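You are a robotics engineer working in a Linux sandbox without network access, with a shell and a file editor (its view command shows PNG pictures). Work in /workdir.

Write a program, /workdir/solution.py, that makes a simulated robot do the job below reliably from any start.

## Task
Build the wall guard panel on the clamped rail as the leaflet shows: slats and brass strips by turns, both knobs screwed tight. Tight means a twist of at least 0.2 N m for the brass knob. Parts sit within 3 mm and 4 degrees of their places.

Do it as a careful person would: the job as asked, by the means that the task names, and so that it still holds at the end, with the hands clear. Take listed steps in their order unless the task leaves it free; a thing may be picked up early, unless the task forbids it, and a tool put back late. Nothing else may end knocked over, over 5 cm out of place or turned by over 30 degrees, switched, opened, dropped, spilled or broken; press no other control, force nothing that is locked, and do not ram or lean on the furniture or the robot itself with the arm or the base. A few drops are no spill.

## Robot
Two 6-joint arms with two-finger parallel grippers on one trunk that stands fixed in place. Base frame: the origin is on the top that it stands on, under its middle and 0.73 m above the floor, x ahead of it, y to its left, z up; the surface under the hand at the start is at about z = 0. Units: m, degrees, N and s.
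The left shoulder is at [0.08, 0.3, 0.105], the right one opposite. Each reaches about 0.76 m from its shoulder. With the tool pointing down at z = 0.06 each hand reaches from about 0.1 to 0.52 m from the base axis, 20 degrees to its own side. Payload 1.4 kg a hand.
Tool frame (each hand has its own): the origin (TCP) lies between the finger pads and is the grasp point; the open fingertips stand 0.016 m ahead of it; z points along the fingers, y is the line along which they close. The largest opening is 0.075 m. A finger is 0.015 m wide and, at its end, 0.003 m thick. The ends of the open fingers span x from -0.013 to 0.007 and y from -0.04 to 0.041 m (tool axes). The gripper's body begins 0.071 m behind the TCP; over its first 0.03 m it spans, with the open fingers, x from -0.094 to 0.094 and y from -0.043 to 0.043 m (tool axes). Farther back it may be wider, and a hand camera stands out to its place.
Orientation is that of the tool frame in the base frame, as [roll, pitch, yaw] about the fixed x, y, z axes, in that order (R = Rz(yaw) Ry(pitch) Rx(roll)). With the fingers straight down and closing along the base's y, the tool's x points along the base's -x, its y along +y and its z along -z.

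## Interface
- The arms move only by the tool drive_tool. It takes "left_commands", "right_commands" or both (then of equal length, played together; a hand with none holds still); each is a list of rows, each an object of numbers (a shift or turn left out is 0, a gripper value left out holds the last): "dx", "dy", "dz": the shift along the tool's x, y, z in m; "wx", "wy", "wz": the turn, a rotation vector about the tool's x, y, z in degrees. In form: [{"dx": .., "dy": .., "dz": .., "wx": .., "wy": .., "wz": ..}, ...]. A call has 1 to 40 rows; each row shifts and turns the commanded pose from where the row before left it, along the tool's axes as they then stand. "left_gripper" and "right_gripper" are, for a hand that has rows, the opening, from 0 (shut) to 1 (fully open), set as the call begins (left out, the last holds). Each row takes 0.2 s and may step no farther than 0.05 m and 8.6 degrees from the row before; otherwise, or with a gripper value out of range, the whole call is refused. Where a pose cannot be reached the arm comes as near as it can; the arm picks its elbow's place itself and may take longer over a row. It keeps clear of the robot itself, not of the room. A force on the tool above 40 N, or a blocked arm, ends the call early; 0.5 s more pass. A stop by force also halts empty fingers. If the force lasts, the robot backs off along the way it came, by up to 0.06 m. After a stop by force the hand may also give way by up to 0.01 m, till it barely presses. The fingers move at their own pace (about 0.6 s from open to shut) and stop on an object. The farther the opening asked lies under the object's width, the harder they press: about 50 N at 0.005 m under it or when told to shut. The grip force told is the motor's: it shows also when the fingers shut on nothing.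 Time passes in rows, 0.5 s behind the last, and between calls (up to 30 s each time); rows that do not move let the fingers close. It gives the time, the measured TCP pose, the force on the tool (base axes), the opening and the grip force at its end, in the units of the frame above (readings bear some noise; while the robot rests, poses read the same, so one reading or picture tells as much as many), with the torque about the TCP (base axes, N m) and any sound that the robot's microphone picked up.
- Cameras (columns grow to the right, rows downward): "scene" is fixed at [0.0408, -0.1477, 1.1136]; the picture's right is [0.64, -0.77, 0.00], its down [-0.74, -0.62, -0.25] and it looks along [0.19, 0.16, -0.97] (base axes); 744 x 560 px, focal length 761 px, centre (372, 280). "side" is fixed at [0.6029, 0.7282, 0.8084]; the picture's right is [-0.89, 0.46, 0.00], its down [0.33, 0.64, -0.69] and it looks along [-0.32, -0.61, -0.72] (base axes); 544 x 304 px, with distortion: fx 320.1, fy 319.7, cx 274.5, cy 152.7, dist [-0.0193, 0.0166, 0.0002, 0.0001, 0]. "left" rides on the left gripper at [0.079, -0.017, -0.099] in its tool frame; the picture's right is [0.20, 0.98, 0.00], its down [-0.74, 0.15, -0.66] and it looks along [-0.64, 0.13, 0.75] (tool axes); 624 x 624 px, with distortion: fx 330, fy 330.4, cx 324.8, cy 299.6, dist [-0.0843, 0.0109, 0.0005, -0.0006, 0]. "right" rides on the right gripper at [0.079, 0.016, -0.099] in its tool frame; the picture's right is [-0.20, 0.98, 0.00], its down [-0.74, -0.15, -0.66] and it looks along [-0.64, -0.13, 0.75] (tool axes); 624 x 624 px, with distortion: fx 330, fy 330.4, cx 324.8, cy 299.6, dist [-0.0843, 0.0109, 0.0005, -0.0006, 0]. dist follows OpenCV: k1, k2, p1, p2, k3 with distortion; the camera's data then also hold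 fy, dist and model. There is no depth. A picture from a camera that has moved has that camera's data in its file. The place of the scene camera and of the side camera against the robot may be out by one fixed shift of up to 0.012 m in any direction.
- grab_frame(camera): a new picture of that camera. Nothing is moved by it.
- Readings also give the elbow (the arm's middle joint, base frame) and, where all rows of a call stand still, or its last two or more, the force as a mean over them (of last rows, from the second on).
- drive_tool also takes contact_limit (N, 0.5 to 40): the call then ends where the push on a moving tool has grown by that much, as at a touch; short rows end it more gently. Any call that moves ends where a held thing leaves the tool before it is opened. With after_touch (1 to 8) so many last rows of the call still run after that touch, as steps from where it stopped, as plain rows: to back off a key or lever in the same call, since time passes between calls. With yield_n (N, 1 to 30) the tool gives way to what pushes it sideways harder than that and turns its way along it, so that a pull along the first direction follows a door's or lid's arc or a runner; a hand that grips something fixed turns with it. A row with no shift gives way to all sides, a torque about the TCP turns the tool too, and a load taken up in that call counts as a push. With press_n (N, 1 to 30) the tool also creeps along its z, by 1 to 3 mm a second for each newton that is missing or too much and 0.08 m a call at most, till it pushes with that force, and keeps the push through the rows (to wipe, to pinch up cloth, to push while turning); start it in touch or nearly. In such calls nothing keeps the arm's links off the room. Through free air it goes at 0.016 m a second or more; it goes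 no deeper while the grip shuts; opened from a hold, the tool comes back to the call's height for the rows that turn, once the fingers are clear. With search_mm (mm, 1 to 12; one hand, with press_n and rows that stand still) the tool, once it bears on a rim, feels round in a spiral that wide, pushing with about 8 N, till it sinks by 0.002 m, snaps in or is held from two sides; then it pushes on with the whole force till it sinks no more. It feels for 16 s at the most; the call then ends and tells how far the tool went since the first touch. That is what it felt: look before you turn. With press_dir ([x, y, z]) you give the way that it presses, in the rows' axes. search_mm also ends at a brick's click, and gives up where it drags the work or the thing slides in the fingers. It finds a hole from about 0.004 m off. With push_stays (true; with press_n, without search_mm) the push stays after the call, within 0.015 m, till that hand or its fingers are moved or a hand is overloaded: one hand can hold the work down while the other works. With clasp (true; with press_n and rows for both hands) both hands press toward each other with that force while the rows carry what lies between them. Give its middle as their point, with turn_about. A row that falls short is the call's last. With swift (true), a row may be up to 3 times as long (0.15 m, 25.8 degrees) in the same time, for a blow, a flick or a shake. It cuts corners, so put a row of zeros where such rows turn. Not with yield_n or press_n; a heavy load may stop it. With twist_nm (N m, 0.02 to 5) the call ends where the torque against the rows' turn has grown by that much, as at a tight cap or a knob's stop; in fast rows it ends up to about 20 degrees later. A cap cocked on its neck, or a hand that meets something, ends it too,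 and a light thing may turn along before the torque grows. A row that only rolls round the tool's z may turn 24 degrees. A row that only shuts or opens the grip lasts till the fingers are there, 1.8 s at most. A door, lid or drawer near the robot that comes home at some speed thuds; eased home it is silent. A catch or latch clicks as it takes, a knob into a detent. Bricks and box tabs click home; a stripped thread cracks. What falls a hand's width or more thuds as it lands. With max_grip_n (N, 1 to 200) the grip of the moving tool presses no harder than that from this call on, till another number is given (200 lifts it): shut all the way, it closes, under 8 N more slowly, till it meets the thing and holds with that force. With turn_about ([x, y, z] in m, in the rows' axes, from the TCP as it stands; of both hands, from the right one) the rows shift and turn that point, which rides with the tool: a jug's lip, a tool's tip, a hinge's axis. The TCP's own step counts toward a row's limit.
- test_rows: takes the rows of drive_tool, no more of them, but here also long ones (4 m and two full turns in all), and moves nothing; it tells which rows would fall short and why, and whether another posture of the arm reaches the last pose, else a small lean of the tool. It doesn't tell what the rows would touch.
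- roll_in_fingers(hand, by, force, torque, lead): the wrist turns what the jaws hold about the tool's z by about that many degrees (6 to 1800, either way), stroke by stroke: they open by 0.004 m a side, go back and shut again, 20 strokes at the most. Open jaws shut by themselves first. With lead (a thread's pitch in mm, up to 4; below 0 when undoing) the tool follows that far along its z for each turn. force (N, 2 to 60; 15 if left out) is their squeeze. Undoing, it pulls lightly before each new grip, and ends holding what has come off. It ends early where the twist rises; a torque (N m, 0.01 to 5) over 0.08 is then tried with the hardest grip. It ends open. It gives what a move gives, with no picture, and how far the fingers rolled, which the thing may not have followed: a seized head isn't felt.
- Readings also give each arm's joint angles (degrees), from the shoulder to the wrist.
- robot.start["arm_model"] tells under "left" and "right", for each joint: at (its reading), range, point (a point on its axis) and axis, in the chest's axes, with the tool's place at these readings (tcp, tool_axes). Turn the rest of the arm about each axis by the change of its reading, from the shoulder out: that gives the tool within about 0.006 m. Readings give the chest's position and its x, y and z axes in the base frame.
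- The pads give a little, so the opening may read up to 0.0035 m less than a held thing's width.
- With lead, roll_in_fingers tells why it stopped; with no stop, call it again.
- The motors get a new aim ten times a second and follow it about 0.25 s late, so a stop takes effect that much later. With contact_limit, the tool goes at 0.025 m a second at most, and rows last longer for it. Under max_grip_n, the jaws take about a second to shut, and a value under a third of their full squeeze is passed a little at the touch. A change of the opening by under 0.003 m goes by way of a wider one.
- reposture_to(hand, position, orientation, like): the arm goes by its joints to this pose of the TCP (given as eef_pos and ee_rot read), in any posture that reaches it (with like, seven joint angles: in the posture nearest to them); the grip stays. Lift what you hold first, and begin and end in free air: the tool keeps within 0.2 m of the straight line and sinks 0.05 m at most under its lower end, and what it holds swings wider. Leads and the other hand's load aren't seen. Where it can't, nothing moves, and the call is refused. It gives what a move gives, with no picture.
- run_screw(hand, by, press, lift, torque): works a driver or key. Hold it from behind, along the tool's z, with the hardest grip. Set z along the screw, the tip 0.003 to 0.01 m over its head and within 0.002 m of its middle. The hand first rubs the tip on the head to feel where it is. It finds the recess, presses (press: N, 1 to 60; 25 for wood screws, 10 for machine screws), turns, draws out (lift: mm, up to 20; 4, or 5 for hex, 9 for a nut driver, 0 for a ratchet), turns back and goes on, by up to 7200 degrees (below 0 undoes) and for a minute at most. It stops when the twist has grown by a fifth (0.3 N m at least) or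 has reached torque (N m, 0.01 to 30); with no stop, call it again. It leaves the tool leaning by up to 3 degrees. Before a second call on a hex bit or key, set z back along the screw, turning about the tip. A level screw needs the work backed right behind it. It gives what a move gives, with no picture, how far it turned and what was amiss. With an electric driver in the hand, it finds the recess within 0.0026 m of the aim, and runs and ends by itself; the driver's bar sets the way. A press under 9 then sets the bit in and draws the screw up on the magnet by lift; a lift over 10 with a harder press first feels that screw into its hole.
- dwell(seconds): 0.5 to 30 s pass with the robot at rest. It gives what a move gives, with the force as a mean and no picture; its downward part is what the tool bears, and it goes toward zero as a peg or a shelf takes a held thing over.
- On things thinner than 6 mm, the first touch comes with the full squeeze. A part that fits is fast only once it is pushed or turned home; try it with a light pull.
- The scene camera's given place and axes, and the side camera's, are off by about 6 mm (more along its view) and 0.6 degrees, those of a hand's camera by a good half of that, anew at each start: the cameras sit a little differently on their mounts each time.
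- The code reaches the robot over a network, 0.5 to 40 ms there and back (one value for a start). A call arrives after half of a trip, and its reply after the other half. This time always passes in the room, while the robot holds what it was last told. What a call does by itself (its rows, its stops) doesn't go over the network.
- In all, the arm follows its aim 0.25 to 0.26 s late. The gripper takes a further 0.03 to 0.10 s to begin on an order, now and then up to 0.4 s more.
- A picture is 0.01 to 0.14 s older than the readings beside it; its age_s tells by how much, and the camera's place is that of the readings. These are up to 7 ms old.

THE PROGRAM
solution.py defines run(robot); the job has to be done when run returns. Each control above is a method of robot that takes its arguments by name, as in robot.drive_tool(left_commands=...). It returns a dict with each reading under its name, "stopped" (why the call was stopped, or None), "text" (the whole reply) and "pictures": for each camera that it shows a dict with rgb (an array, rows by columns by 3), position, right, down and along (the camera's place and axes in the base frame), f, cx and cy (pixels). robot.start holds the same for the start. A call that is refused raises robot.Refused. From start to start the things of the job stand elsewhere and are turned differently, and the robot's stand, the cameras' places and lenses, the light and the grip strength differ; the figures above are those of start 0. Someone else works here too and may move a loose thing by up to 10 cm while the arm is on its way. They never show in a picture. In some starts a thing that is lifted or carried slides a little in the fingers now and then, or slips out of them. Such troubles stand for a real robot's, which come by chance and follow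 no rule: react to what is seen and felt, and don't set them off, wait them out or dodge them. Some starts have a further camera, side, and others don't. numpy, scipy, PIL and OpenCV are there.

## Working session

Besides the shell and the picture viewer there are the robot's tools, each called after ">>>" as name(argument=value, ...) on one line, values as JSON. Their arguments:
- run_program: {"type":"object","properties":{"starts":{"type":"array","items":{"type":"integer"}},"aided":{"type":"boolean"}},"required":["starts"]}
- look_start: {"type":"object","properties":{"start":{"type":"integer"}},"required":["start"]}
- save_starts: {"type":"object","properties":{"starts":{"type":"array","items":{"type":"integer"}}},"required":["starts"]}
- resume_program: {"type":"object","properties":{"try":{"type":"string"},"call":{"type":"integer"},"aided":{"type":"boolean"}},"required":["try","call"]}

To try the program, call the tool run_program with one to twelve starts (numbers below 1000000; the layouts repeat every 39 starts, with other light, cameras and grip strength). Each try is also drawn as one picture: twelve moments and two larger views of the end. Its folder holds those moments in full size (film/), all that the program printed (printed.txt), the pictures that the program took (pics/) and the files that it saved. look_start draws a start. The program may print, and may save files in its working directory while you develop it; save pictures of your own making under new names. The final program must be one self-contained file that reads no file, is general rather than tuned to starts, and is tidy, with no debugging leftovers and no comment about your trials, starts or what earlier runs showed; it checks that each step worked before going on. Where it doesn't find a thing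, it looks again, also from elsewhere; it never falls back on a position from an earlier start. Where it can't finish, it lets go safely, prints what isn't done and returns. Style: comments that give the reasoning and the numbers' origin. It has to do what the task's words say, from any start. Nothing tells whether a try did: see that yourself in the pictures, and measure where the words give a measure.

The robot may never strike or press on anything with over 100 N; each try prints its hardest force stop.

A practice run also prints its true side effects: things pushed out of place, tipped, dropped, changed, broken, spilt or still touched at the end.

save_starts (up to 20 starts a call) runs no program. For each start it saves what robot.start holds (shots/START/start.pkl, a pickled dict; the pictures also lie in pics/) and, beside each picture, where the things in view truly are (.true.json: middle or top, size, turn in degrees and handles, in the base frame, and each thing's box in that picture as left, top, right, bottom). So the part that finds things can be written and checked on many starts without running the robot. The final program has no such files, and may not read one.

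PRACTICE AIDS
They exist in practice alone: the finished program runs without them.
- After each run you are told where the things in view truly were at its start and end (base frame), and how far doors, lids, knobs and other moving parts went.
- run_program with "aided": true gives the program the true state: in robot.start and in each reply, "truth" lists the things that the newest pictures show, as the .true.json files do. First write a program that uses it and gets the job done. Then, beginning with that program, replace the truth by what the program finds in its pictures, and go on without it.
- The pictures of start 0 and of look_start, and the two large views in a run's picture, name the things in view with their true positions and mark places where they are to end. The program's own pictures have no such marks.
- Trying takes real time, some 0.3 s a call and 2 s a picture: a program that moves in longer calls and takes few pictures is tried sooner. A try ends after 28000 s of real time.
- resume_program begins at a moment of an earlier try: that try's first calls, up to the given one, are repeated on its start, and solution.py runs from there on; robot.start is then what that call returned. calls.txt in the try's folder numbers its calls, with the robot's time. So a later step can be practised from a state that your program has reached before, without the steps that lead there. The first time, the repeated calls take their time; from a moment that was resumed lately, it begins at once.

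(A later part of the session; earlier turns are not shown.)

```bash
cd /workdir && cat src/65_choose.py src/70_job.py dev/x2.py dev/note.py dev/rec.py dev/lab.py build.py
```

```text
# ------------------------------------------------------------------------------ choosing a move

class Tactics(Bench):
    """Decides which part goes where next, by which arm."""

    def loose(self, kind=None):
        return [part for part in self.parts if kind in (None, part.kind) and not part.built]

    def planners(self, part, bodies=None):
        return [Planner(Space(arm, bodies or self.obstacles(part)), part.kind) for arm in self.arms]

    def pinned(self, part):
        """Whether another loose part lies on it."""
        middle = apply(part.T, ball_chain(part.kind)[:, :3])
        above = np.concatenate([middle + [0, 0, part.kind.half.min() + lift] for lift in (0.005, 0.015, 0.03)])
        return any(other.distance(above).min() < 0 for other in self.loose() if other is not part)

    def put_aside(self, part, bound=25.0):
        """A plan to set the part down where it is in nobody's way, even with the panel finished."""
        later = self.planners(part, self.obstacles(part) + [Body(PANEL, self.jig.T)])
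        return staging_plan(part, self.jig, [planner.takers(part.T) for planner in self.planners(part)],
                            [planner.holders() for planner in later], bound)

    def rescue(self):
        """A plan to move a part away that the growing panel would hem in, or None."""
        panel = Body(PANEL, self.jig.T)
        for part in self.loose():
            if part.kind is not STILE and panel.distance(apply(part.T, ball_chain(part.kind)[:, :3])).min() < 0.09:
                later = self.planners(part, [self.jig, panel] + self.furniture + [k for k in self.loose(KNOB) if k is not part])
                if min(planner.takers(part.T)[2].min(initial=np.inf) for planner in later) > 5.5 and not self.pinned(part):
                    if plan := self.put_aside(part):
                        return plan
        return None

    def choose(self, kind, routes):
        """The best next move towards putting a part of this kind in, on one of routes(arm), or None."""
        parts, best = [part for part in self.loose(kind) if not self.pinned(part)], None
        for part in parts:
            for planner in self.planners(part):
                best = planner.plan(part, routes(planner.arm), best.cost if best else 14.0) or best
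        # Handling a part twice has its own risks, so it has to save something.
        if best is None or best.cost > 9 and not best.part.staged:
            bound = best.cost - 1 if best else 25.0
            placers = [Planner(Space(arm, [body for body in self.obstacles() if body not in parts]), kind).placers(routes(arm))
                       for arm in self.arms]
            for part in parts:
                planners = self.planners(part)
                plan = staging_plan(part, self.jig, [planner.takers(part.T) for planner in planners],
                                    [(planner, *found[1:]) for planner, found in zip(planners, placers)], bound)
                best, bound = (plan, plan.cost) if plan else (best, bound)
        return best or self.clear_way(kind, routes)

    def clear_way(self, kind, routes):
        """A plan to put aside the loose part that is nearest to the wanted ones or to their place, or None."""
        needed = np.concatenate([apply(T, ball_chain(kind)[:, :3]) for T in
                                 [part.T for part in self.loose(kind)] + [routes(self.arms[0])[0].poses[-1]]])
        others = [part for part in self.loose() if part.kind is not kind and not part.staged and not self.pinned(part)]
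        for part in sorted(others, key=lambda part: part.distance(needed).min())[:4]:
            if plan := self.put_aside(part):
                return plan
        return None


# ------------------------------------------------------------------------------- handling a part

class Hands(Tactics):
    """Carries out a plan."""

    def post_observer(self, plan):
        """Puts the idle arm where it is out of the way and sees the part as it goes in."""
        arm, route = plan.arm, plan.route
        points = apply(route.poses[0], route.marks)
        hover = arm.solve(route.poses[0] @ plan.grasp)
        eye = (arm.tool(hover) @ arm.camera.seat)[:3, 3]
        known = np.diag(np.array([4, 4, 1.5]) ** -2.0) / MM ** 2 + 0.1 * sightlines(eye, points)
        busy = np.concatenate([arm.balls(plan.postures(), plan.opening)[:, ::2].reshape(-1, 4),
                               carry(np.r_[route.poses, [plan.part.T]], ball_chain(plan.part.kind)).reshape(-1, 4)])
        observer = self.other(arm)
        self.go_to_any(observer, self.vantages(observer, points, known, busy, arm.balls(hover, plan.width)))

    def take(self, plan):
        """Checks from just above that the part is still there, then takes and lifts it."""
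        arm, part = plan.arm, plan.part
        arm.grip(plan.opening)
        self.travel(arm, plan.postures()[0])
        before = part.T
        views = [self.picture(arm.camera)]
        share = self.measure(part, spread([0.3 * DEG, 0.3 * DEG, 1.5 * DEG], [2 * MM, 2 * MM, 0.5 * MM]), views, (8, 5, 3))
        note('take', plan, share, offset(part.T, before), views)
        if share < 0.5:
            raise Setback(f'the {part.kind.name} is not where it was')
        learn(views)
        poses = pick_poses(part.T @ plan.grasp)
        arm.glide(poses[:2])
        arm.home_in(poses[2], within=MM)
        arm.grip(0)
        note('grip', arm)
        arm.load, arm.hold = part, inv(arm.tool()) @ part.T
        arm.glide(poses[3:])

    def measure_load(self, arm):
        """Finds how the part sits in the fingers, from the hand's own camera and the others."""
        views = [self.picture(camera) for camera in (arm.camera, self.other(arm).camera, self.fixed[0])]
        part, tool = arm.load, arm.tool()
        part.T = before = tool @ arm.hold
        # Between the pads it can slide, and turn about the line of closing, far more than anything else.
        to_part = linalg.block_diag(tool[:3, :3], tool[:3, :3])
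        to_part[3:, :3] = np.cross(tool[:3, :3].T, part.T[:3, 3] - tool[:3, 3]).T
        doubt = to_part @ spread(np.array([1, 4, 1]) * DEG, np.array([4, 1.5, 4]) * MM) @ to_part.T
        share = self.measure(part, doubt, views)
        note('load', arm, share, offset(part.T, before), views)
        if share < 0.5:
            raise Setback(f'the {part.kind.name} is not seen in the fingers')
        arm.hold = inv(tool) @ part.T

    def miss(self, arm, T, marks):
        """How far each mark of the held part is from where the pose T puts it."""
        return apply(arm.tool() @ arm.hold, marks) - apply(T, marks)

    def line_up(self, arm, T, marks, within):
        """Measures and corrects until the marks of the held part are where the pose T puts them."""
        for _ in range(4):
            self.measure_load(arm)
            miss = norm(self.miss(arm, T, marks)).max()
            arm.home_in(T @ inv(arm.hold), apply(arm.hold, marks)[0])
            note('lined', self.miss(arm, T, marks), miss)
            if miss < within:
                return

    def enter(self, arm, route):
        """Brings the marks into their holes. The wrist is soft, so one that misses just stays up on the rim."""
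        start = 0
        for number, gate in enumerate(route.gates):
            marks = route.marks[number:]
            for _ in range(6):
                self.line_up(arm, route.poses[start], marks, 2.5 * MM)
                for T in route.poses[start + 1:gate + 1]:
                    note('entry', arm.glide([T @ inv(arm.hold)], 0.02, free=False), arm)
                self.measure_load(arm)
                miss = self.miss(arm, route.poses[gate], marks[:1] if gate != route.gates[-1] else marks)
                note('in', miss)
                if np.abs(miss).max() < 4 * MM:
                    break
                arm.glide([route.poses[start] @ inv(arm.hold)], 0.03, free=False)
            else:
                raise Setback(f'the {arm.load.kind.name} does not go in')
            start = gate

    def lower(self, arm, plan):
        """Takes the part down its guides in short moves, each of which first lets the last one's strain out."""
        route = plan.route
        if arm.load.kind is STILE:
            arm.grip(0, 7)      # held lightly, it can swivel in the fingers instead of wedging on the rod
        end = route.poses[plan.last] @ inv(arm.hold)
        for _ in range(14):
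            lag = arm.glide([shift(z=max(0, arm.tool()[2, 3] - end[2, 3] - 0.03)) @ end], 0.04, free=False)
            note('down', lag, arm)
            if arm.tool()[2, 3] < end[2, 3] + 2 * MM:
                break

    def let_go(self, arm, width):
        """Opens the fingers as far as there is room, and draws the hand away, straight back or straight up."""
        tool, space = arm.tool(), self.space(arm)
        openings = width + np.array([10, 7, 3.5]) * MM
        arm.grip(openings[np.argmax(np.minimum(space.clearance(np.tile(arm.q, (3, 1)), openings), MM))])
        arm.load = None
        ends = [tool @ shift(z=-0.05), shift(z=max(0.04, 0.195 - tool[2, 3])) @ tool, shift(z=0.03) @ tool]
        ways = [arm.solve(between(tool, end)) for end in ends]
        gaps = [self.space(arm).clearance(way, arm.opening) if leeway(way).min() > 0 else -np.ones(1) for way in ways]
        arm.glide([ends[np.argmax([2 * gap.min() + gap[-1] for gap in gaps])]], 0.06)

    def put(self, plan):
        arm, part, route = plan.arm, plan.part, plan.route
        self.travel(arm, arm.solve(route.poses[0] @ inv(arm.hold)))
        if route.builds:
            self.enter(arm, route)
            self.lower(arm, plan)
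        else:
            self.line_up(arm, route.poses[0], route.marks, 0.01)
            arm.home_in(route.poses[1] @ inv(arm.hold), within=1.5 * MM)
            note('set', arm.glide([route.poses[2] @ inv(arm.hold)], 0.02, free=False), arm)
        part.T = route.poses[-1]
        self.let_go(arm, plan.width)
        views = [self.picture(camera) for camera in (arm.camera, self.other(arm).camera)]
        share = self.measure(part, part.doubt(2 * MM, 2 * MM), views)
        note('seat', arm, share, offset(part.T, route.poses[-1]), views)
        part.built, part.staged = route.builds, True

    def carry_out(self, plan):
        self.post_observer(plan)
        self.take(plan)
        self.put(plan)


# -------------------------------------------------------------------------------------- the job

class Job(Hands):
    """The steps of the leaflet."""

    def built(self, *kinds):
        return [part for part in self.parts if part.built and part.kind in kinds]

    def next_step(self):
        """The kind of part that is due, and routes(arm), its ways in; None when the panel is finished."""
        def on_free_rods(kind, routes):
            taken = [np.sign((inv(self.jig.T) @ part.T)[1, 3]) for part in self.built(kind)]
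            return kind, lambda arm: [route for side in (1, -1) if side not in taken for route in routes(self.jig, side)]

        bars = self.built(SLAT, STRIP)
        if len(self.built(STILE)) < KIT[STILE]:
            return on_free_rods(STILE, stile_routes)
        if len(bars) < KIT[SLAT] + KIT[STRIP]:
            kind, height = (SLAT, STRIP)[len(bars) % 2], FOOT + sum(2 * bar.kind.half[2] for bar in bars)
            return kind, lambda arm: bar_routes(self.jig, kind, height, arm.side)
        if not self.built(RAIL):
            return RAIL, lambda arm: rail_routes(self.jig, arm.side)
        if len(self.built(KNOB)) < KIT[KNOB]:
            return on_free_rods(KNOB, knob_routes)
        return None

    def advance(self, kind, routes):
        plan = (None if self.built(SLAT) else self.rescue()) or self.choose(kind, routes)
        if plan is None:
            raise Setback(f'there is no way to put a {kind.name} in')
        self.carry_out(plan)
def run(robot):
    global JOB
    import sys
    sys.stdout=_Tee()
    robot=Recorder(robot); JOB=job=Job(robot)
    try:
        views=job.calibrate(); job.parts,_=find_parts(views,job.jig,[job.jig],KIT); job.refine(views); del views
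        note('found',len(job.parts),_tm.process_time()); snapshot(job)
        while (step:=job.next_step()) and step[0] is not KNOB:
            job.advance(*step); snapshot(job); robot.save()
    except Setback as e: print('SETBACK',e)
    finally: robot.save(); print('END',robot.n,robot.now,robot.npic,_tm.process_time()); sys.stdout=sys.__stdout__ if not hasattr(sys.stdout,'out') else sys.stdout.out
np.set_printoptions(precision=1,suppress=True,linewidth=220); cv2.setNumThreads(1)
JOB=None; _N=[0]
def _f(d): return np.r_[d[:3]/DEG,d[3:]/MM]
def _describe(p):
    T=p.part.T@p.grasp; U=p.route.poses[p.last]@p.grasp; L=2 if p.part.kind is KNOB else p.part.kind.half.argmax(); c=apply(p.grasp,np.array([[-MM,0,.012]]))[0]
    return f"{p.part.kind.name} {((p.part.T[:3,3]-JOB.jig.T[:3,3])/MM).round()} {p.arm.name[0]}{p.cost:.1f}(t{np.arccos(-T[2,2])/DEG:.0f}/{np.arccos(-U[2,2])/DEG:.0f} u{abs(c[L])/MM:.0f} w{p.width/MM:.0f} fall{(p.route.poses[p.last]-p.route.poses[-1])[2,3]/MM:.0f})"
def note(tag,*a):
    if JOB is None: return
    o=[]; r=JOB.robot
    for x in a:
        if isinstance(x,Plan): o.append(_describe(x))
        elif isinstance(x,Arm): o.append(f"{x.name[0]} w{x.opening/MM:.1f} g{x.reply[x.name+'_grasp_force']:.0f} F{np.array(x.reply[x.name+'_wrist_force'])}")
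        elif isinstance(x,list) and x and isinstance(x[0],View):
            ims=[]
            for v in x:
                im=(255*(v.rgb[...,::-1]/255.)**0.7).astype('u1').copy(); B=JOB.visible(); e=Edges(v,B,B); pl,w=e.candidates(3); ok=(w*np.exp(-.5*pl**2)).max(1,initial=0)>.1
                for p,k in zip(e.pixels.round().astype(int),ok): im[p[1],p[0]]=(0,255,0) if k else (255,0,255)
                ims.append(cv2.copyMakeBorder(im[:624,:800],0,624-min(624,len(im)),0,0,0)); o.append(f"{v.camera.name[0]}{norm(offset(v.T,v.expected)[3:])/MM:.1f}")
            cv2.imwrite(f'n{r.n:04d}_{tag}.jpg',np.hstack(ims),[cv2.IMWRITE_JPEG_QUALITY,92])
        elif isinstance(x,np.ndarray): o.append(str(_f(x) if x.shape==(6,) else (x/MM).ravel()))
        elif isinstance(x,float): o.append(f'{x:.2f}' if abs(x)>.03 else f'{x/MM:.1f}mm')
        else: o.append(str(x))
    print(f'{r.n:4d} {r.now:4.0f}s {tag:5s}',' '.join(o),flush=True)
def snapshot(job):
    """dev only: the job's knowledge, so that resume_program can go on from this call"""
    S=dict(jig=job.jig.T,parts=[(p.kind.name,p.T,p.built,p.staged) for p in job.parts],cams={c.name:(c.errors,c.doubt) for c in job.fixed+[a.camera for a in job.arms]},
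        arms=[(a.aim,a.droop,a.drag,a.camera.seat) for a in job.arms],start=job.robot.first,n=job.robot.n)
    _pk.dump(S,open(f'snap{job.robot.n}.pkl','wb')); print('SNAP',job.robot.n)
def restore(robot,path):
    global JOB
    S=_pk.load(open(path,'rb')); now=robot.start; robot.start=robot.first=S['start']; robot.n=S['n']
    JOB=job=Job(robot); K={k.name:k for k in KIT}
    job.jig=Body(JIG,S['jig']); job.furnish()
    for n,T,b,st in S['parts']: p=Body(K[n],T); p.built,p.staged=b,st; job.parts.append(p)
    for c in job.fixed+[a.camera for a in job.arms]: c.errors,c.doubt=S['cams'][c.name]
    for a,(aim,droop,drag,seat) in zip(job.arms,S['arms']): a.aim,a.droop,a.drag,a.camera.seat=aim,droop,drag,seat; a.read(robot.dwell(seconds=.5))
    return job
class _Tee:
    """dev only: everything goes to notes.txt, only lines in capitals or of the program itself to the reply"""
    def __init__(s):
        import sys
        s.out=sys.stdout; s.f=open('notes.txt','w'); s.buf=''
    def write(s,t):
        s.f.write(t); s.f.flush(); s.buf+=t
        while '\n' in s.buf:
            l,s.buf=s.buf.split('\n',1)
            if not (l[:4].strip().isdigit() or l.startswith('SNAP') or 'SOUND' in l): s.out.write(l[:200]+'\n')
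    def flush(s): s.out.flush()
import pickle as _pk, time as _tm
class Recorder:
    """dev only: logs every call (without the pixels)"""
    def __init__(s,robot):
        s._r=robot; s.start=s.first=robot.start; s.Refused=robot.Refused; s.log=[]; s.n=0; s.now=robot.start.get('time',0); s.npic=0
        s.log.append(('start',{},s.strip(robot.start)))
    def strip(s,r): return {k:({c:{a:b for a,b in p.items() if a!='rgb'} for c,p in v.items()} if k=='pictures' else v) for k,v in r.items()}
    def __getattr__(s,name):
        f=getattr(s._r,name)
        def call(**kw):
            r=f(**kw); s.n+=1; s.now=r.get('time',s.now); s.npic+=len(r.get('pictures',{}))
            s.log.append((name,kw,s.strip(r)))
            for k in r:
                if 'reach' in k: print('   !',k,r[k])
            if r['stopped']: print('   STOP',s.n,r['stopped'])
            for l in r['text'].split('\n'):
                if 'sound' in l or 'heard' in l: print('   SOUND',s.n,l)
            return r
        return call
    def save(s): _pk.dump(s.log,open('log.pkl','wb'))
import os; os.environ['OMP_NUM_THREADS']=os.environ['OPENBLAS_NUM_THREADS']='1'
import sys; sys.path.insert(0,'/workdir/dev')
from sol import *
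import sol,pickle,glob,json,time
cv2.setNumThreads(1)
np.set_printoptions(precision=2,suppress=True,linewidth=200)
FX={int(k):v for k,v in json.load(open('/workdir/dev/fx.json')).items()}
def load(run):
    run=glob.glob('/workdir/runs/'+run)[0]
    log=pickle.load(open(run+'/log.pkl','rb')); fs=sorted(glob.glob(run+'/pics/*.png'),key=lambda f:int(os.path.basename(f).split('_')[0]))
    for c,p in log[0][2]['pictures'].items(): p['file']=run+f'/pics/000_{c}.png'
    fs=[f for f in fs if '/000_' not in f]
    for n,kw,r in log[1:]:
        for c,p in r.get('pictures',{}).items(): p['file']=fs.pop(0); assert c in p['file']
    return log
def rgb(p): p=dict(p); p['rgb']=np.ascontiguousarray(cv2.imread(p['file'])[...,::-1]); return p
def truth(start):
    T={}
    for f in sorted(glob.glob(f'/workdir/shots/{start%39}/pics/*.true.json')):
        for t in json.load(open(f))['things']: T[(t['name'],tuple(t['centre']))]=t
    return list(T.values())
KINDS={'grooved stile':STILE,'teak slat':SLAT,'brass strip':STRIP,'top rail':RAIL,'brass knob':KNOB}
def tbodies(start):
    return [Body(KINDS[t['name']],shift(*t['centre'])@spin('z',t['yaw']*DEG)@spin('x',t['tilt']*DEG if t['tilt']==90 else 0)) for t in truth(start) if t['name'] in KINDS and (t['tilt']<30 or t['tilt']==90)]
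def show(v,bodies=(),balls=None,k=1.5,world=None):
    im=cv2.resize((255*(v.rgb[...,::-1]/255.)**0.65).astype('u1'),None,fx=k,fy=k,interpolation=cv2.INTER_CUBIC)
    if len(bodies):
        e=Edges(v,list(bodies),world or list(bodies)); pl,w=e.candidates(3); ok=(w*np.exp(-.5*pl**2)).max(1)>.1
        for p,o in zip(e.pixels,ok): cv2.circle(im,tuple(int(a) for a in((p+.5)*k-.5)*8),8,(0,255,0) if o else (255,0,255),-1,cv2.LINE_AA,3)
    if balls is not None:
        m=cv2.resize((v.robot_depth<9).astype('u1'),None,fx=4*k,fy=4*k,interpolation=cv2.INTER_NEAREST)
        cv2.drawContours(im,cv2.findContours(m,cv2.RETR_LIST,cv2.CHAIN_APPROX_NONE)[0],-1,(0,255,255),1)
    return im
def sheet(ims,cols,f='/workdir/tmp/a.png'):
    h=max(i.shape[0] for i in ims);w=max(i.shape[1] for i in ims); ims=[np.pad(i,((0,h-i.shape[0]),(0,w-i.shape[1]),(0,0))) for i in ims]
    ims+=[0*ims[0]]*(-len(ims)%cols); cv2.imwrite(f,np.vstack([np.hstack(ims[i:i+cols]) for i in range(0,len(ims),cols)]))
def survey_views(run):
    log=load(run)
    class R: start=log[0][2]
    arms={n:Arm(R,n) for n in('left','right')}; cams={n:a.camera for n,a in arms.items()}
    for c,p in R.start['pictures'].items(): cams.setdefault(c,Camera(c,p))
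    V=[]
    for n,kw,r in log[1:]:
        if 'time' in r:
            for a in arms.values(): a.read(r)
        for c,p in r.get('pictures',{}).items():
            v=View(cams[c],rgb(p)); v.state={n:(a.q,a.opening) for n,a in arms.items()}; V.append(v)
    def rehide():
        for v in V:
            for n,a in arms.items(): a.q,a.opening=v.state[n]
            v.hide(np.concatenate([a.balls()[slice(ARM_COUNT,-10) if n==v.camera.name else slice(None)] for n,a in arms.items()]+[MAST_BALLS]))
    rehide()
    return arms,V,rehide
def calibrated(s):
    arms,V,rehide=survey_views(f'007_start{s}'); V=V[:24]
    Ts,J,err=pickle.load(open(f'/workdir/tmp/cal{s}.pkl','rb'))
    for v,T in zip(V,Ts): v.camera.errors=err[v.camera.name]; v.predict(); v.T=T
    rehide(); return arms,V,Body(JIG,J),rehide
def zoom(v,P,bodies,world=None,r=60,k=4,gam=.65):
    c=v.pixel(apply(inv(v.T),np.array([P]))[0]).round().astype(int); M=np.array([[k,0,-(c[0]-r)*k+(k-1)/2],[0,k,-(c[1]-r)*k+(k-1)/2]],float)
    im=cv2.warpAffine((255*(v.rgb[...,::-1]/255.)**gam).astype('u1'),M,(2*r*k,2*r*k),flags=cv2.INTER_CUBIC)
    if len(bodies):
        e=Edges(v,list(bodies),world or list(bodies),spacing=3)
        for p in e.pixels: cv2.circle(im,tuple(int(a) for a in (M@[*p,1])*8),7,(255,0,0),-1,cv2.LINE_AA,3)
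    return im
def nearest(V,P,n):
    d=[norm(v.T[:3,3]-P)/v.focal[0] if v.shows(apply(inv(v.T),np.array([P])+[[0,0,0],[.01,0,0],[0,.01,0],[-.01,-.01,0]]))[1].all() else 9 for v in V]
    return [V[i] for i in np.argsort(d)[:n]]
def world(s):
    """arms (uncalibrated), jig, room, parts of layout s from the truth"""
    st=pickle.load(open(f'/workdir/shots/{s}/start.pkl','rb'))
    class R: start=st
    arms=[Arm(R,n) for n in('left','right')]; jig=Body(JIG,shift(*FX[s]))
    room=[Body(TABLE,jig.T),Body(ROOM,jig.T),Body(LEAFLET,jig.T@shift(.115)@spin('y',35*DEG))]
    f=f'/workdir/tmp/parts{s}.pkl'
    if os.path.exists(f):
        G=shift(*FX[s])@inv(pickle.load(open(f'/workdir/tmp/cal{s}.pkl','rb'))[1]); K={k.name:k for k in KIT}
        P=[Body(K[n],G@T) for n,T in pickle.load(open(f,'rb'))]; B=tbodies(s)
        P=[next((b for b in B if b.kind is p.kind and norm(b.T[:3,3]-p.T[:3,3])<.01),p) if p.kind is not STILE else p for p in P]
    else: P=tbodies(s)
    return arms,jig,room,P
def describe(p):
    if p is None: return '--'
    T=p.part.T@p.grasp; U=p.route.poses[p.last]@p.grasp; L=2 if p.part.kind is KNOB else p.part.kind.half.argmax(); c=apply(p.grasp,np.array([[-MM,0,.012]]))[0]
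    return f"{p.arm.name[0]}{p.cost:.1f}(t{np.arccos(-T[2,2])/DEG:.0f}/{np.arccos(-U[2,2])/DEG:.0f} u{abs(c[L])/MM:.0f} w{p.width/MM:.0f}"+(f" fall{(p.route.poses[p.last]-p.route.poses[-1])[2,3]/MM:.0f}" if p.last<len(p.route.poses)-1 else '')+')'
def state(run,snap,call):
    """job as of snapshot, arms as read at the given call"""
    d=glob.glob('/workdir/runs/'+run)[0]; S=pickle.load(open(f'{d}/snap{snap}.pkl','rb')); log=pickle.load(open(d+'/log.pkl','rb'))
    class R: start=S['start']
    job=Job(R); K={k.name:k for k in KIT}; job.jig=Body(JIG,S['jig']); job.furnish()
    for n,T,b,st in S['parts']: p=Body(K[n],T); p.built,p.staged=b,st; job.parts.append(p)
    for c in job.fixed+[a.camera for a in job.arms]: c.errors,c.doubt=S['cams'][c.name]
    for a,(aim,droop,drag,seat) in zip(job.arms,S['arms']): a.aim,a.droop,a.drag,a.camera.seat=aim,droop,drag,seat
    for n,kw,r in log[:call+1]:
        if 'time' in r and 'left_eef_pos' in r:
            for a in job.arms: a.read(r)
    return job,log
def picture(job,f):
    p=json.load(open(f[:-4]+'.json')); p['rgb']=np.ascontiguousarray(cv2.imread(f)[...,::-1]); name=f[:-4].split('_')[-1]
    v=View({c.name:c for c in job.fixed+[a.camera for a in job.arms]}[name],p); return v
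def draw_balls(im,v,B,k=1,col=(0,255,255)):
    c=apply(inv(v.T),B[:,:3]); P=v.pixel(c)
    for p,d,r in zip(P,c,B[:,3]):
        if d[2]>.02 and abs(p).max()<3000: cv2.circle(im,tuple(int(a) for a in (p+.5)*k),int(r/norm(d)*v.focal[0]*k),col,1,cv2.LINE_AA)
    return im
"""python build.py [devmodule]: joins src/*.py into solution.py; with a dev module the dev run() is appended."""
import glob,sys
s=''.join(open(f).read() for f in sorted(glob.glob('/workdir/src/*.py')))
open('/workdir/dev/sol.py','w').write(s)
if len(sys.argv)>1:
    if sys.argv[1]=='-': sys.exit()
    s="import os; os.environ['OMP_NUM_THREADS']=os.environ['OPENBLAS_NUM_THREADS']='1'\n"+s+'\n\n'+''.join(open(f'/workdir/dev/{m}.py').read() for m in sys.argv[1:])
open('/workdir/solution.py','w').write(s)
```

```bash
cd /workdir && cat src/30_vision.py src/35_search.py
```

```text
# --------------------------------------------------------------------------------------- vision

def camera_pose(picture):
    axes = np.array([picture['right'], picture['down'], picture['along']]).T
    return pose(Rotation.from_matrix(axes).as_matrix(), picture['position'])


class Camera:
    """A fixed camera. Its errors (here: of its pose) are learnt from the pictures."""

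    def __init__(self, name, picture):
        self.name, self.given = name, camera_pose(picture)
        self.errors = np.zeros(6)
        self.doubt = spread(0.8 * DEG, 12 * MM)     # the data sheet's 0.6 degrees, 6 and 12 mm

    def scatter(self, slopes):
        """Covariance of a picture's pose about what a perfect calibration would say."""
        return spread(0.01 * DEG, 0.1 * MM)

    def locate(self, given, errors):
        """Where the camera truly is when its place is given so."""
        return nudge(given, errors)


class View:
    """A picture and the pose that it was taken from."""

    def __init__(self, camera, picture, robot_balls=None):
        self.camera, self.rgb, self.given = camera, picture['rgb'], camera_pose(picture)
        self.size = np.array(self.rgb.shape[1::-1])
        self.focal = np.array([picture['f'], picture.get('fy', picture['f'])])
        self.centre = np.array([picture['cx'], picture['cy']]) - 0.5
        self.dist = np.array(picture.get('dist', np.zeros(5)), float)
        self.predict()
        self.T = self.expected
        self.hide(robot_balls)

    def predict(self):
        """The pose that the calibration expects, and how it depends on the camera's errors."""
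        errors = self.camera.errors
        self.expected = self.camera.locate(self.given, errors)
        self.slopes = np.array([offset(self.camera.locate(self.given, errors + step), self.expected)
                                for step in 1e-5 * np.eye(len(errors))]).T / 1e-5

    def hide(self, balls):
        """Depth map (at a quarter of the size) of the robot, which is given as balls x, y, z, radius."""
        self.robot_depth = np.full(self.size[::-1] // 4 + 1, 9, 'f4')
        if balls is None:
            return
        centres = apply(inv(self.T), balls[:, :3])
        first = unit(np.cross(centres, [0.3, 1, 0]))
        second = unit(np.cross(centres, first))
        angles = np.linspace(0, 2 * np.pi, 10, endpoint=False)[:, None, None]
        rims = centres + (balls[:, 3:] + MM) * 1.05 * (np.cos(angles) * first + np.sin(angles) * second)
        outlines = np.clip(self.pixel(rims) / 4, -999, 999).astype(np.int32)
        for k in np.argsort(-centres[:, 2]):
            if centres[k, 2] > max(0.02, 0.5 * norm(centres[k]) - balls[k, 3]) and rims[:, k, 2].min() > 0:
                cv2.fillConvexPoly(self.robot_depth, outlines[:, k].copy(), centres[k, 2])

    def pixel(self, points):
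        """Pixels of points in the camera's frame."""
        xy = points[..., :2] / np.maximum(points[..., 2:], MM)
        x, y, (k1, k2, p1, p2) = xy[..., 0], xy[..., 1], self.dist[:4]
        r2 = np.minimum(x * x + y * y, 3)
        skew = np.stack([2 * p1 * x * y + p2 * (r2 + 2 * x * x), p1 * (r2 + 2 * y * y) + 2 * p2 * x * y], -1)
        return (xy * (1 + k1 * r2 + k2 * r2 * r2)[..., None] + skew) * self.focal + self.centre

    def shows(self, points):
        """Pixels of points in the camera's frame, and which are in the picture and not behind the robot."""
        pixels = self.pixel(points)
        inner = np.clip(pixels, 3, self.size - 4)
        cell = inner.astype(int) // 4
        depth = points[..., 2]
        return pixels, (inner == pixels).all(-1) & (depth > 0.02) & (depth < self.robot_depth[cell[..., 1], cell[..., 0]])


def cast(view, bodies, xy):
    """Follows rays (x/z, y/z) to the bodies or the table: depth, material, normal and body (-1: table)."""
    rays = np.c_[xy, np.ones(len(xy))]
    depth = view.T[2, 3] / np.maximum(-rays @ view.T[2, :3], 0.01)
    material, owner = np.full(len(rays), PLAIN), np.full(len(rays), -1)
    normal = np.tile([0, 0, 1.0], (len(rays), 1))

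    def passing(among, corners):
        if corners[:, 2].min() < 5 * MM:
            return among if corners[:, 2].max() > 5 * MM else among[:0]
        flat, x, y = corners[:, :2] / corners[:, 2:], xy[among, 0], xy[among, 1]
        low, high = flat.min(0), flat.max(0)
        return among[(x > low[0]) & (x < high[0]) & (y > low[1]) & (y < high[1])]

    for k, body in enumerate(bodies):
        seen = inv(view.T) @ body.T
        near, eye = passing(np.arange(len(rays)), apply(seen, body.kind.corners)), inv(seen)
        for piece in body.kind.pieces if len(near) else ():
            i = passing(near, apply(seen, piece.corners))
            if len(i):
                reach, facing = piece.hit(eye[:3, 3], rays[i] @ seen[:3, :3])
                first = reach < depth[i]
                i = i[first]
                depth[i], material[i], owner[i] = reach[first], piece.material, k
                normal[i] = facing[first] @ body.T[:3, :3].T
    return depth, material, normal, owner


class Edges:
    """Points on those edges of the wanted bodies that a view should show, a few pixels apart."""

    def __init__(self, view, wanted, bodies, spacing=4):
        to_camera, eye = inv(view.T), view.T[None, :3, 3]
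        lines, owner = [], []
        for body in wanted:
            origin = apply(inv(body.T), eye)[0]
            lines.append(apply(to_camera @ body.T, np.concatenate([p.outline(origin) for p in body.kind.pieces])))
            owner.append(np.full(len(lines[-1]), bodies.index(body)))
        lines, owner = np.concatenate(lines), np.concatenate(owner)

        depth = np.maximum(lines[..., 2], 0.03)
        length = norm(np.diff(lines[..., :2] / depth[..., None], axis=1)[:, 0]) * view.focal[0]
        count = np.where(length > 1.5, np.clip(np.round(length / spacing), 1, 200), 0).astype(int)
        line = np.repeat(np.arange(len(lines)), count)
        share = (np.arange(len(line)) - (np.cumsum(count) - count)[line] + 0.5) / count[line]
        share = share * depth[line, 0] / (share * depth[line, 0] + (1 - share) * depth[line, 1])
        along = lines[line, 1] - lines[line, 0]
        points = lines[line, 0] + share[:, None] * along
        pixels, shown = view.shows(points)
        points, along, pixels, owner = points[shown], along[shown], pixels[shown], owner[line[shown]]

        # A ray to either side tells whether the edge is hidden, and what differs across it.
        xy = points[:, :2] / points[:, 2:]
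        aside = unit((along[:, :2] - xy * along[:, 2:])[:, ::-1] * [-1, 1]) * 0.8 / view.focal[0]
        depth, material, normal, met = (a.reshape(2, len(xy), *a.shape[1:])
                                        for a in cast(view, bodies, np.r_[xy - aside, xy + aside]))
        slack = 0.5 * MM + 4 * points[:, 2] / view.focal[0]
        keep = (depth.min(0) > points[:, 2] - slack) & ((met == owner) & (np.abs(depth - points[:, 2]) < slack)).any(0)
        keep &= ((material[0] != material[1]) | ((normal[0] * normal[1]).sum(1) < 0.8) | (met[0] != met[1])
                 | (np.abs(depth[0] - depth[1]) > 2 * slack))
        points, along = points[keep], along[keep]

        self.view, self.owner, self.pixels = view, owner[keep], pixels[keep]
        self.points = apply(view.T, points)
        self.warmer = np.sign(WARMTH[material[1]] - WARMTH[material[0]])[keep]    # the more coloured side
        self.across = unit((view.pixel(points + 1e-3 * along) - self.pixels)[:, ::-1] * [-1, 1])
        self.gain = np.stack([((view.pixel(points + step) - self.pixels) * self.across).sum(1)
                              for step in 1e-5 * np.eye(3)], 1) @ view.T[:3, :3].T / 1e-5

    def slopes(self, origin):
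        """Pixels across the edges for a change of the points' pose about the origin(s)."""
        return np.c_[np.cross(self.points - origin, self.gain), self.gain]

    def likeness(self, moves, blur):
        """For each of many rigid moves of the points: how well the outlines then follow the change of colour."""
        colour = cv2.resize(self.view.rgb, None, fx=0.5, fy=0.5, interpolation=cv2.INTER_AREA).astype('f4')
        tint = cv2.GaussianBlur((colour[..., 0] - colour[..., 2]) / (colour.mean(2) + 12), (0, 0), blur / 2)
        rise = np.dstack([cv2.Sobel(tint, -1, 1, 0), cv2.Sobel(tint, -1, 0, 1)]) * blur / 4
        used = self.warmer != 0
        if not used.any():
            return np.zeros(len(moves))
        spots = self.view.pixel(apply(inv(self.view.T) @ moves, self.points[used])) / 2 - 0.25
        rise = cv2.remap(rise, np.clip(spots, -9, 9999).astype('f4'), None, cv2.INTER_LINEAR)
        return np.tanh((rise * self.across[used]).sum(-1) * self.warmer[used] * 3).sum(1)

    def strength(self, reach):
        """How much the picture looks like these edges, at every half pixel up to reach to both sides."""
        image = cv2.GaussianBlur(self.view.rgb.astype('f4'), (0, 0), 0.7)
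        steps = np.arange(-reach - 1, reach + 1.1, 0.5)
        spots = (self.pixels[:, None] + steps[:, None] * self.across[:, None]).astype('f4')
        along = (1.5 * self.across[:, None, ::-1] * [1, -1]).astype('f4')
        colour = sum(cv2.remap(image, spots + k * along, None, cv2.INTER_LINEAR, borderMode=cv2.BORDER_REPLICATE)
                     for k in (-1, 0, 1)) / 3
        red, green, blue = colour[..., 0], colour[..., 1], colour[..., 2]
        light = (red + green + blue) / 3 + 12        # the 12 keeps the grain of dark places down
        level = cv2.blur(light, (9, 1))[:, 2:-2]
        bright, warm, hue, tint = (a[:, 4:] - a[:, :-4] for a in
                                   (light, red - blue, green - (red + blue) / 2, (red - blue) / light))
        coloured = warm ** 2 + 2 * hue ** 2
        # An outline against the table must get warmer towards the part; a shadow's edge does not.
        outline = np.sqrt(bright ** 2 / 4 + coloured) * np.clip(self.warmer[:, None] * tint / 0.08, 0, 1)
        return np.where(self.warmer[:, None] != 0, outline, 0.8 * np.sqrt(bright ** 2 + coloured)) / level

    def candidates(self, reach):
        """For each point, the five best edges in the picture: their distance in pixels and their weight."""
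        if not len(self.pixels):
            return np.zeros((0, 5)), np.zeros((0, 5))
        strength = self.strength(reach)
        before, here, after = strength[:, :-2], strength[:, 1:-1], strength[:, 2:]
        peak = (here > before) & (here >= after) & (here > 0.035)
        place = (np.arange(1, strength.shape[1] - 1) / 2 - reach
                 + peak * (before - after) / 4 / np.minimum(before - 2 * here + after, -1e-6))
        weight = peak * here / (here + 0.12) * np.sqrt(here / (strength.max(1, keepdims=True) + 1e-6))
        best = np.argsort(-weight, 1)[:, :5]
        return np.take_along_axis(place, best, 1), np.take_along_axis(weight, best, 1)


def views_doubt(views):
    """Joint covariance of the views' poses: views of one camera share its calibration errors."""
    shared = np.block([[a.slopes @ a.camera.doubt @ b.slopes.T if a.camera is b.camera else np.zeros((6, 6))
                        for b in views] for a in views])
    return shared + linalg.block_diag(*[view.camera.scatter(view.slopes) for view in views])


def align(views, loose, bodies, reaches, marks=(), steady=False):
    """Moves the loose bodies ({body: covariance of its pose}) and, unless steady, the views until edges
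    and pictures agree. Marks are bodies that stay put and help to place the views. Each round looks
    so many pixels to both sides. Returns the covariance of the result, views first."""
    moving = list(views) + list(loose)
    anchors = np.array([view.T if steady else view.expected for view in views] + [body.T for body in loose])
    prior = linalg.block_diag(1e12 * np.eye(6 * len(views)) if steady else np.linalg.inv(views_doubt(views)),
                              *[np.linalg.inv(doubt) for doubt in loose.values()])
    slots = np.array([moving.index(body) if body in loose else -1 for body in bodies])
    origins = np.array([body.T[:3, 3] for body in bodies])
    for reach in reaches:
        values, columns, found = [], [], []
        for k, view in enumerate(views):
            edges = Edges(view, list(loose) + list(marks), bodies)
            slot = slots[edges.owner, None]
            values.append(np.c_[-edges.slopes(view.T[:3, 3]), edges.slopes(origins[edges.owner]) * (slot >= 0)])
            columns.append(np.c_[np.full_like(slot, 6 * k) + np.arange(6), 6 * np.maximum(slot, 0) + np.arange(6)])
            found.append(edges.candidates(reach))
        place, weight = (np.concatenate(a) for a in zip(*found))
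        slopes = sparse.csr_matrix((np.concatenate(values).ravel(), np.concatenate(columns).ravel(),
                                    12 * np.arange(len(place) + 1)), (len(place), len(prior)))
        moved, change = offset(np.array([m.T for m in moving]), anchors).ravel(), np.zeros(len(prior))
        # Each point is drawn to its candidates by how near they are, with a pull that narrows step by step.
        for width in np.geomspace(0.45 * reach, max(0.5, 0.1 * reach), 8):
            miss = place - (slopes @ change)[:, None]
            pull = weight * np.exp(-0.5 * (miss / width) ** 2)
            scale = 1 / (pull.sum(1) + 0.2) / (1 + width ** 2) / 3      # neighbours err alike: a third each
            normal = prior + (slopes.T @ sparse.diags(scale * pull.sum(1)) @ slopes).toarray()
            change += np.linalg.solve(normal, slopes.T @ (scale * (pull * miss).sum(1)) - prior @ (moved + change))
        for thing, step in zip(moving, change.reshape(-1, 6)):
            thing.T = nudge(thing.T, step)
    return np.linalg.inv(normal)


def learn(views, left_over=None):
    """Puts the aligned views' departure from their expected poses down to the cameras' errors. Given the
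    covariance that the alignment left over, the calibration also becomes that much surer."""
    doubt = views_doubt(views)
    surprise = np.concatenate([offset(view.T, view.expected) for view in views])
    for camera in {view.camera for view in views}:
        slopes = np.concatenate([view.slopes if view.camera is camera else np.zeros((6, len(camera.errors)))
                                 for view in views])
        gain = np.linalg.solve(doubt, slopes @ camera.doubt).T
        camera.errors = camera.errors + gain @ surprise
        if left_over is not None:
            camera.doubt = camera.doubt - gain @ (doubt - left_over[:len(doubt), :len(doubt)]) @ gain.T
    for view in views:
        view.predict()


def climb(score, doubt, blurs, count=600):
    """Cross-entropy search for the best scoring change, starting from draws with the given covariance."""
    best = np.zeros(len(doubt))
    for blur in blurs:
        draws = RANDOM.multivariate_normal(best, doubt, count, method='cholesky')
        elite = draws[np.argsort(-score(draws, blur))[:count // 12]]
        best, doubt = elite.mean(0), 0.8 * np.cov(elite.T) + 0.3 * doubt
    return best


def find_jig(views):
    """Tries the clamped rail all over the part of the table that both arms reach."""
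    jig = Body(JIG, shift(0.38, -0.04))
    edges = [Edges(view, [jig], [jig], spacing=8) for view in views]
    places = grid(np.arange(0.25, 0.52, 0.006), np.arange(-0.26, 0.22, 0.006), np.array([-4, 0, 4]) * DEG)
    poses = shift(places[:, 0], places[:, 1]) @ spin('z', places[:, 2])
    scores = np.concatenate([sum(e.likeness(some @ inv(jig.T), 3) for e in edges) for some in np.array_split(poses, 10)])
    jig.T = poses[scores.argmax()]
    return jig


def aim_roughly(views, jig):
    """Brings the views of one uncalibrated camera near enough to their true poses for align to take over.
    All of them share the same few errors, so a chance match in one of them does not win."""
    edges = [Edges(view, [jig], [jig], spacing=10) for view in views]
    doubt = views[0].camera.doubt.copy()
    doubt[3:5, 3:5] += np.eye(2) * (10 * MM) ** 2        # the rail's place is as yet only roughly known

    def score(errors, blur):
        return sum(e.likeness(e.view.T @ inv(nudge(e.view.expected, errors @ e.view.slopes.T)), blur) for e in edges)

    errors = climb(score, doubt, np.geomspace(9, 2.5, 12))
    for view in views:
        view.T = nudge(view.expected, view.slopes @ errors)


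# -------------------------------------------------------------------------------- finding parts

def colour_maps(view, jig):
    """For each pixel: how surely it is teak, how surely brass, and whether it counts."""
    image = cv2.GaussianBlur(view.rgb.astype('f4'), (0, 0), 0.8) + 1
    # The bare table makes up the greyer half of what lies around the rail, and gives the colour cast.
    table = grid(np.arange(-0.35, 0.1, 0.01), np.arange(-0.44, 0.44, 0.01), [0])
    pixels, shown = view.shows(apply(inv(view.T) @ jig.T, table))
    if shown.sum() > 50:
        samples = image[tuple(pixels[shown].round().astype(int).T[::-1])]
        samples = samples / samples.mean(1, keepdims=True)
        tint = samples[:, 0] - samples[:, 2]
        image /= np.median(samples[tint <= np.percentile(tint, 70)], 0)
    red, green, blue = np.moveaxis(image / (image.mean(2, keepdims=True) + 12), 2, 0)
    # Table, paper and the tan racks have a hue of 0 +- 0.012 on this scale, teak -0.075 and brass +0.11.
    hue = green - (red + blue) / 2 - 0.055 * (red - blue)
    coloured = np.clip((red - blue - 0.1) / 0.25, 0, 1)
    maps = np.dstack([coloured * np.clip((-hue - 0.01) / 0.03, 0, 1), coloured * np.clip((hue - 0.015) / 0.04, 0, 1),
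                      np.ones_like(hue)])
    maps[0, 0] = 0
    return maps


class Cloud:
    """The space over the bench as cubes; those that look like teak or brass from every side are filled."""

    STEP = 3 * MM

    def __init__(self, views, jig):
        self.views, self.maps = views, [colour_maps(view, jig) for view in views]
        self.low = jig.T[:3, 3] + [-0.42, -0.47, self.STEP / 2]
        self.shape = (np.array([0.72, 0.98, 0.17]) / self.STEP).astype(int)
        cells = np.indices(self.shape, 'i2').reshape(3, -1).T
        self.cells = np.concatenate([self.carve(some) for some in np.array_split(cells, 30)])
        self.points = self.low + self.STEP * self.cells
        self.spots = [self.project(view, self.points) for view in views]
        self.free = np.ones(len(self.cells), bool)
        self.filled, brass = self.vote()
        self.shares = {TEAK: 1 - brass, BRASS: brass}

    @staticmethod
    def project(view, points):
        """Index of each point's pixel; that of the first pixel, which says nothing, where it is not shown."""
        pixels, shown = view.shows(apply(inv(view.T), points))
        return (pixels.round() @ [1, view.size[0]] * shown).astype('i4')

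    def carve(self, cells):
        votes = np.zeros((len(cells), 3), 'f4')
        for view, maps in zip(self.views, self.maps):
            votes += maps.reshape(-1, 3)[self.project(view, self.low + self.STEP * cells)]
            alive = votes[:, 0] + votes[:, 1] > 0.6 * votes[:, 2] - 1.5
            cells, votes = cells[alive], votes[alive]
        return cells[votes[:, 0] + votes[:, 1] > 0.45 * votes[:, 2] + 0.5]

    def vote(self):
        """How surely each cube is filled, and how surely with brass."""
        teak, brass, seen = sum(maps.reshape(-1, 3)[spots] for maps, spots in zip(self.maps, self.spots)).T
        return (np.clip(((teak + brass) / (seen + 0.8) - 0.45) / 0.35, 0, 1),
                np.clip(2 * brass / (teak + brass + 1e-6) - 0.5, 0, 1))

    def remove(self, body):
        """Empties the body's place; the pixels that it covers now speak less for anything else."""
        self.free &= body.distance(self.points) > 2.5 * MM
        for view, maps in zip(self.views, self.maps):
            for piece in body.kind.pieces:
                corners = apply(inv(view.T) @ body.T, piece.corners)
                if piece.material in (TEAK, BRASS) and corners[:, 2].min() > 0.02:
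                    outline = cv2.convexHull(view.pixel(corners).clip(-3000, 3000).round().astype('i4'))
                    cv2.fillConvexPoly(maps, outline, 0)
                    cv2.polylines(maps, [outline], True, 0, 3)

    def field(self, material, but):
        """The cubes' filling with this material, but for the places of some bodies."""
        filled = (0.6 * self.filled + 0.4 * self.vote()[0]) * self.free * self.shares[material]
        for body in but:
            filled *= body.distance(self.points) > 2.5 * MM
        field = np.zeros(self.shape, 'f4')
        field[tuple(self.cells.T)] = filled
        return field

    def at(self, field, points):
        spots = np.moveaxis((points - self.low) / self.STEP, -1, 0)
        return ndimage.map_coordinates(field, spots, order=1, mode='grid-constant')

    def fit(self, field, kind, poses):
        """How well the kind's inside is filled at these poses, and a shell around it empty."""
        inside = grid(*[np.linspace(-1, 1, 16 if half > 0.05 else 3) * (half - 2.5 * MM) for half in kind.half])
        shell = np.concatenate([np.where(np.arange(3) == axis, side * (kind.half + 4 * MM), inside)
                                [side * inside[:, axis] > kind.half[axis] - 3 * MM] for axis in range(3) for side in (1, -1)])
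        ends = shell[np.abs(shell).max(1) > kind.half.max() + MM]
        filling = [self.at(field, apply(poses, points)).mean(-1) for points in (inside, shell, ends)]
        return filling[0] - 0.4 * filling[1] - 0.15 * filling[2]

    def best(self, kind, but):
        """The pose at which the kind fits the cloud best, or None."""
        field = self.field(kind.material, but)
        core = ndimage.uniform_filter(field, int(2 * kind.half.min() / self.STEP) - 1)
        filled = self.points[core[tuple(self.cells.T)] > 0.5]
        if len(filled) < 20:
            return None
        if kind is KNOB:
            # The nuts of the neighbouring job look alike; they stand 0.48 m to the left of the rail.
            places = filled[RANDOM.integers(len(filled), size=6000)]
            places[:, 1] = np.minimum(places[:, 1], self.low[1] + 0.47 + 0.4)
            poses = pose(np.eye(3), places)
        else:
            # Two filled cubes nearly a part's length apart propose its axis.
            a, b = filled[RANDOM.integers(len(filled), size=(2, 600000))]
            apart = np.abs(norm(b - a) / kind.half.max() - 1.75) < 0.25
            a, b = a[apart], b[apart]
            if not len(a):
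                return None
            joined = self.at(core, np.linspace(a, b, 12)).mean(0)
            a, b = (ends[np.argsort(-joined)[:150]] for ends in (a, b))
            axis = unit(b - a)
            level = unit(np.cross([1e-6, 0, 1], axis))
            poses = pose(np.stack([axis, level, np.cross(axis, level)], -1), (a + b) / 2)
            rolls = spin('x', np.arange(0, 180, 22.5) * DEG) @ spin('y', 90 * DEG) if kind is STILE else spin('x', np.r_[0, 90 * DEG])
            poses = (poses[:, None] @ rolls).reshape(-1, 4, 4)
        start = poses[self.fit(field, kind, poses).argmax()]
        doubt = Body(kind, start).doubt(3 * MM, 0.1 * kind.half.clip(0.02))
        T = nudge(start, climb(lambda draws, _: self.fit(field, kind, nudge(start, draws)), doubt, range(8), 150))
        return T if self.fit(field, kind, T) > 0.25 else None


def agreement(views, body, bodies):
    """Of the body's edge points that the views should show: how many they do show, and how many there are."""
    shown = total = 0
    for view in views:
        place, weight = Edges(view, [body], bodies).candidates(3)
        shown += np.minimum((weight * np.exp(-0.5 * place ** 2)).max(1, initial=0) / 0.2, 1).sum()
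        total += len(place)
    return shown, total


def guesses(kind, T):
    """The ways in which a part can rest that the cloud cannot tell apart."""
    if kind is KNOB:
        return [pose(np.eye(3), T[:3, 3])]
    if kind is STILE:
        if abs(T[2, 2]) > 0.97:
            T = shift(T[0, 3], T[1, 3], np.clip(T[2, 3], 0.076, 0.082) if T[2, 3] < 0.095 else T[2, 3])
        return T @ spin('z', np.arange(0, 360, 30) * DEG)
    level = unit(np.cross([1e-6, 0, 1], T[:3, 0]))
    upright = pose(np.stack([T[:3, 0], level, np.cross(T[:3, 0], level)], -1), T[:3, 3])
    return [upright, upright @ spin('x', 90 * DEG)]


def settle(views, body, bodies):
    """Gives the body the best of its guesses after aligning each. Returns the share of its edges that are seen."""
    views = sorted(views, key=lambda view: -len(Edges(view, [body], bodies).points))[:10]
    results = []
    for T in guesses(body.kind, body.T):
        body.T = T
        align(views, {body: body.doubt(3 * MM, 3 * MM)}, bodies, (8, 5, 3), steady=True)
        shown, total = agreement(views, body, bodies)
        results.append((shown / (total + 10), len(results), body.T))
    share, _, body.T = max(results)
    body.share=share; body.all=[round(r[0],2) for r in results]
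    return share


def find_parts(views, jig, known, wanted):
    """Finds the wanted parts ({kind: count}) among the known bodies, the large ones first. Returns them,
    and the places that looked like a missing part but whose edges did not bear that out."""
    cloud, found, doubtful = Cloud(views, jig), [], []
    for body in known:
        cloud.remove(body)
    for kind in (RAIL, STILE, SLAT, STRIP, KNOB):
        missing, rejected = wanted.get(kind, 0), []
        while missing and len(rejected) < 4 and (T := cloud.best(kind, rejected)) is not None:
            body = Body(kind, T)
            if settle(views, body, known + found + [body]) > 0.74:
                cloud.remove(body)
                found.append(body)
                missing -= 1
            else:
                rejected.append(Body(kind, T))
        doubtful += rejected[:missing]
    return found, doubtful
```

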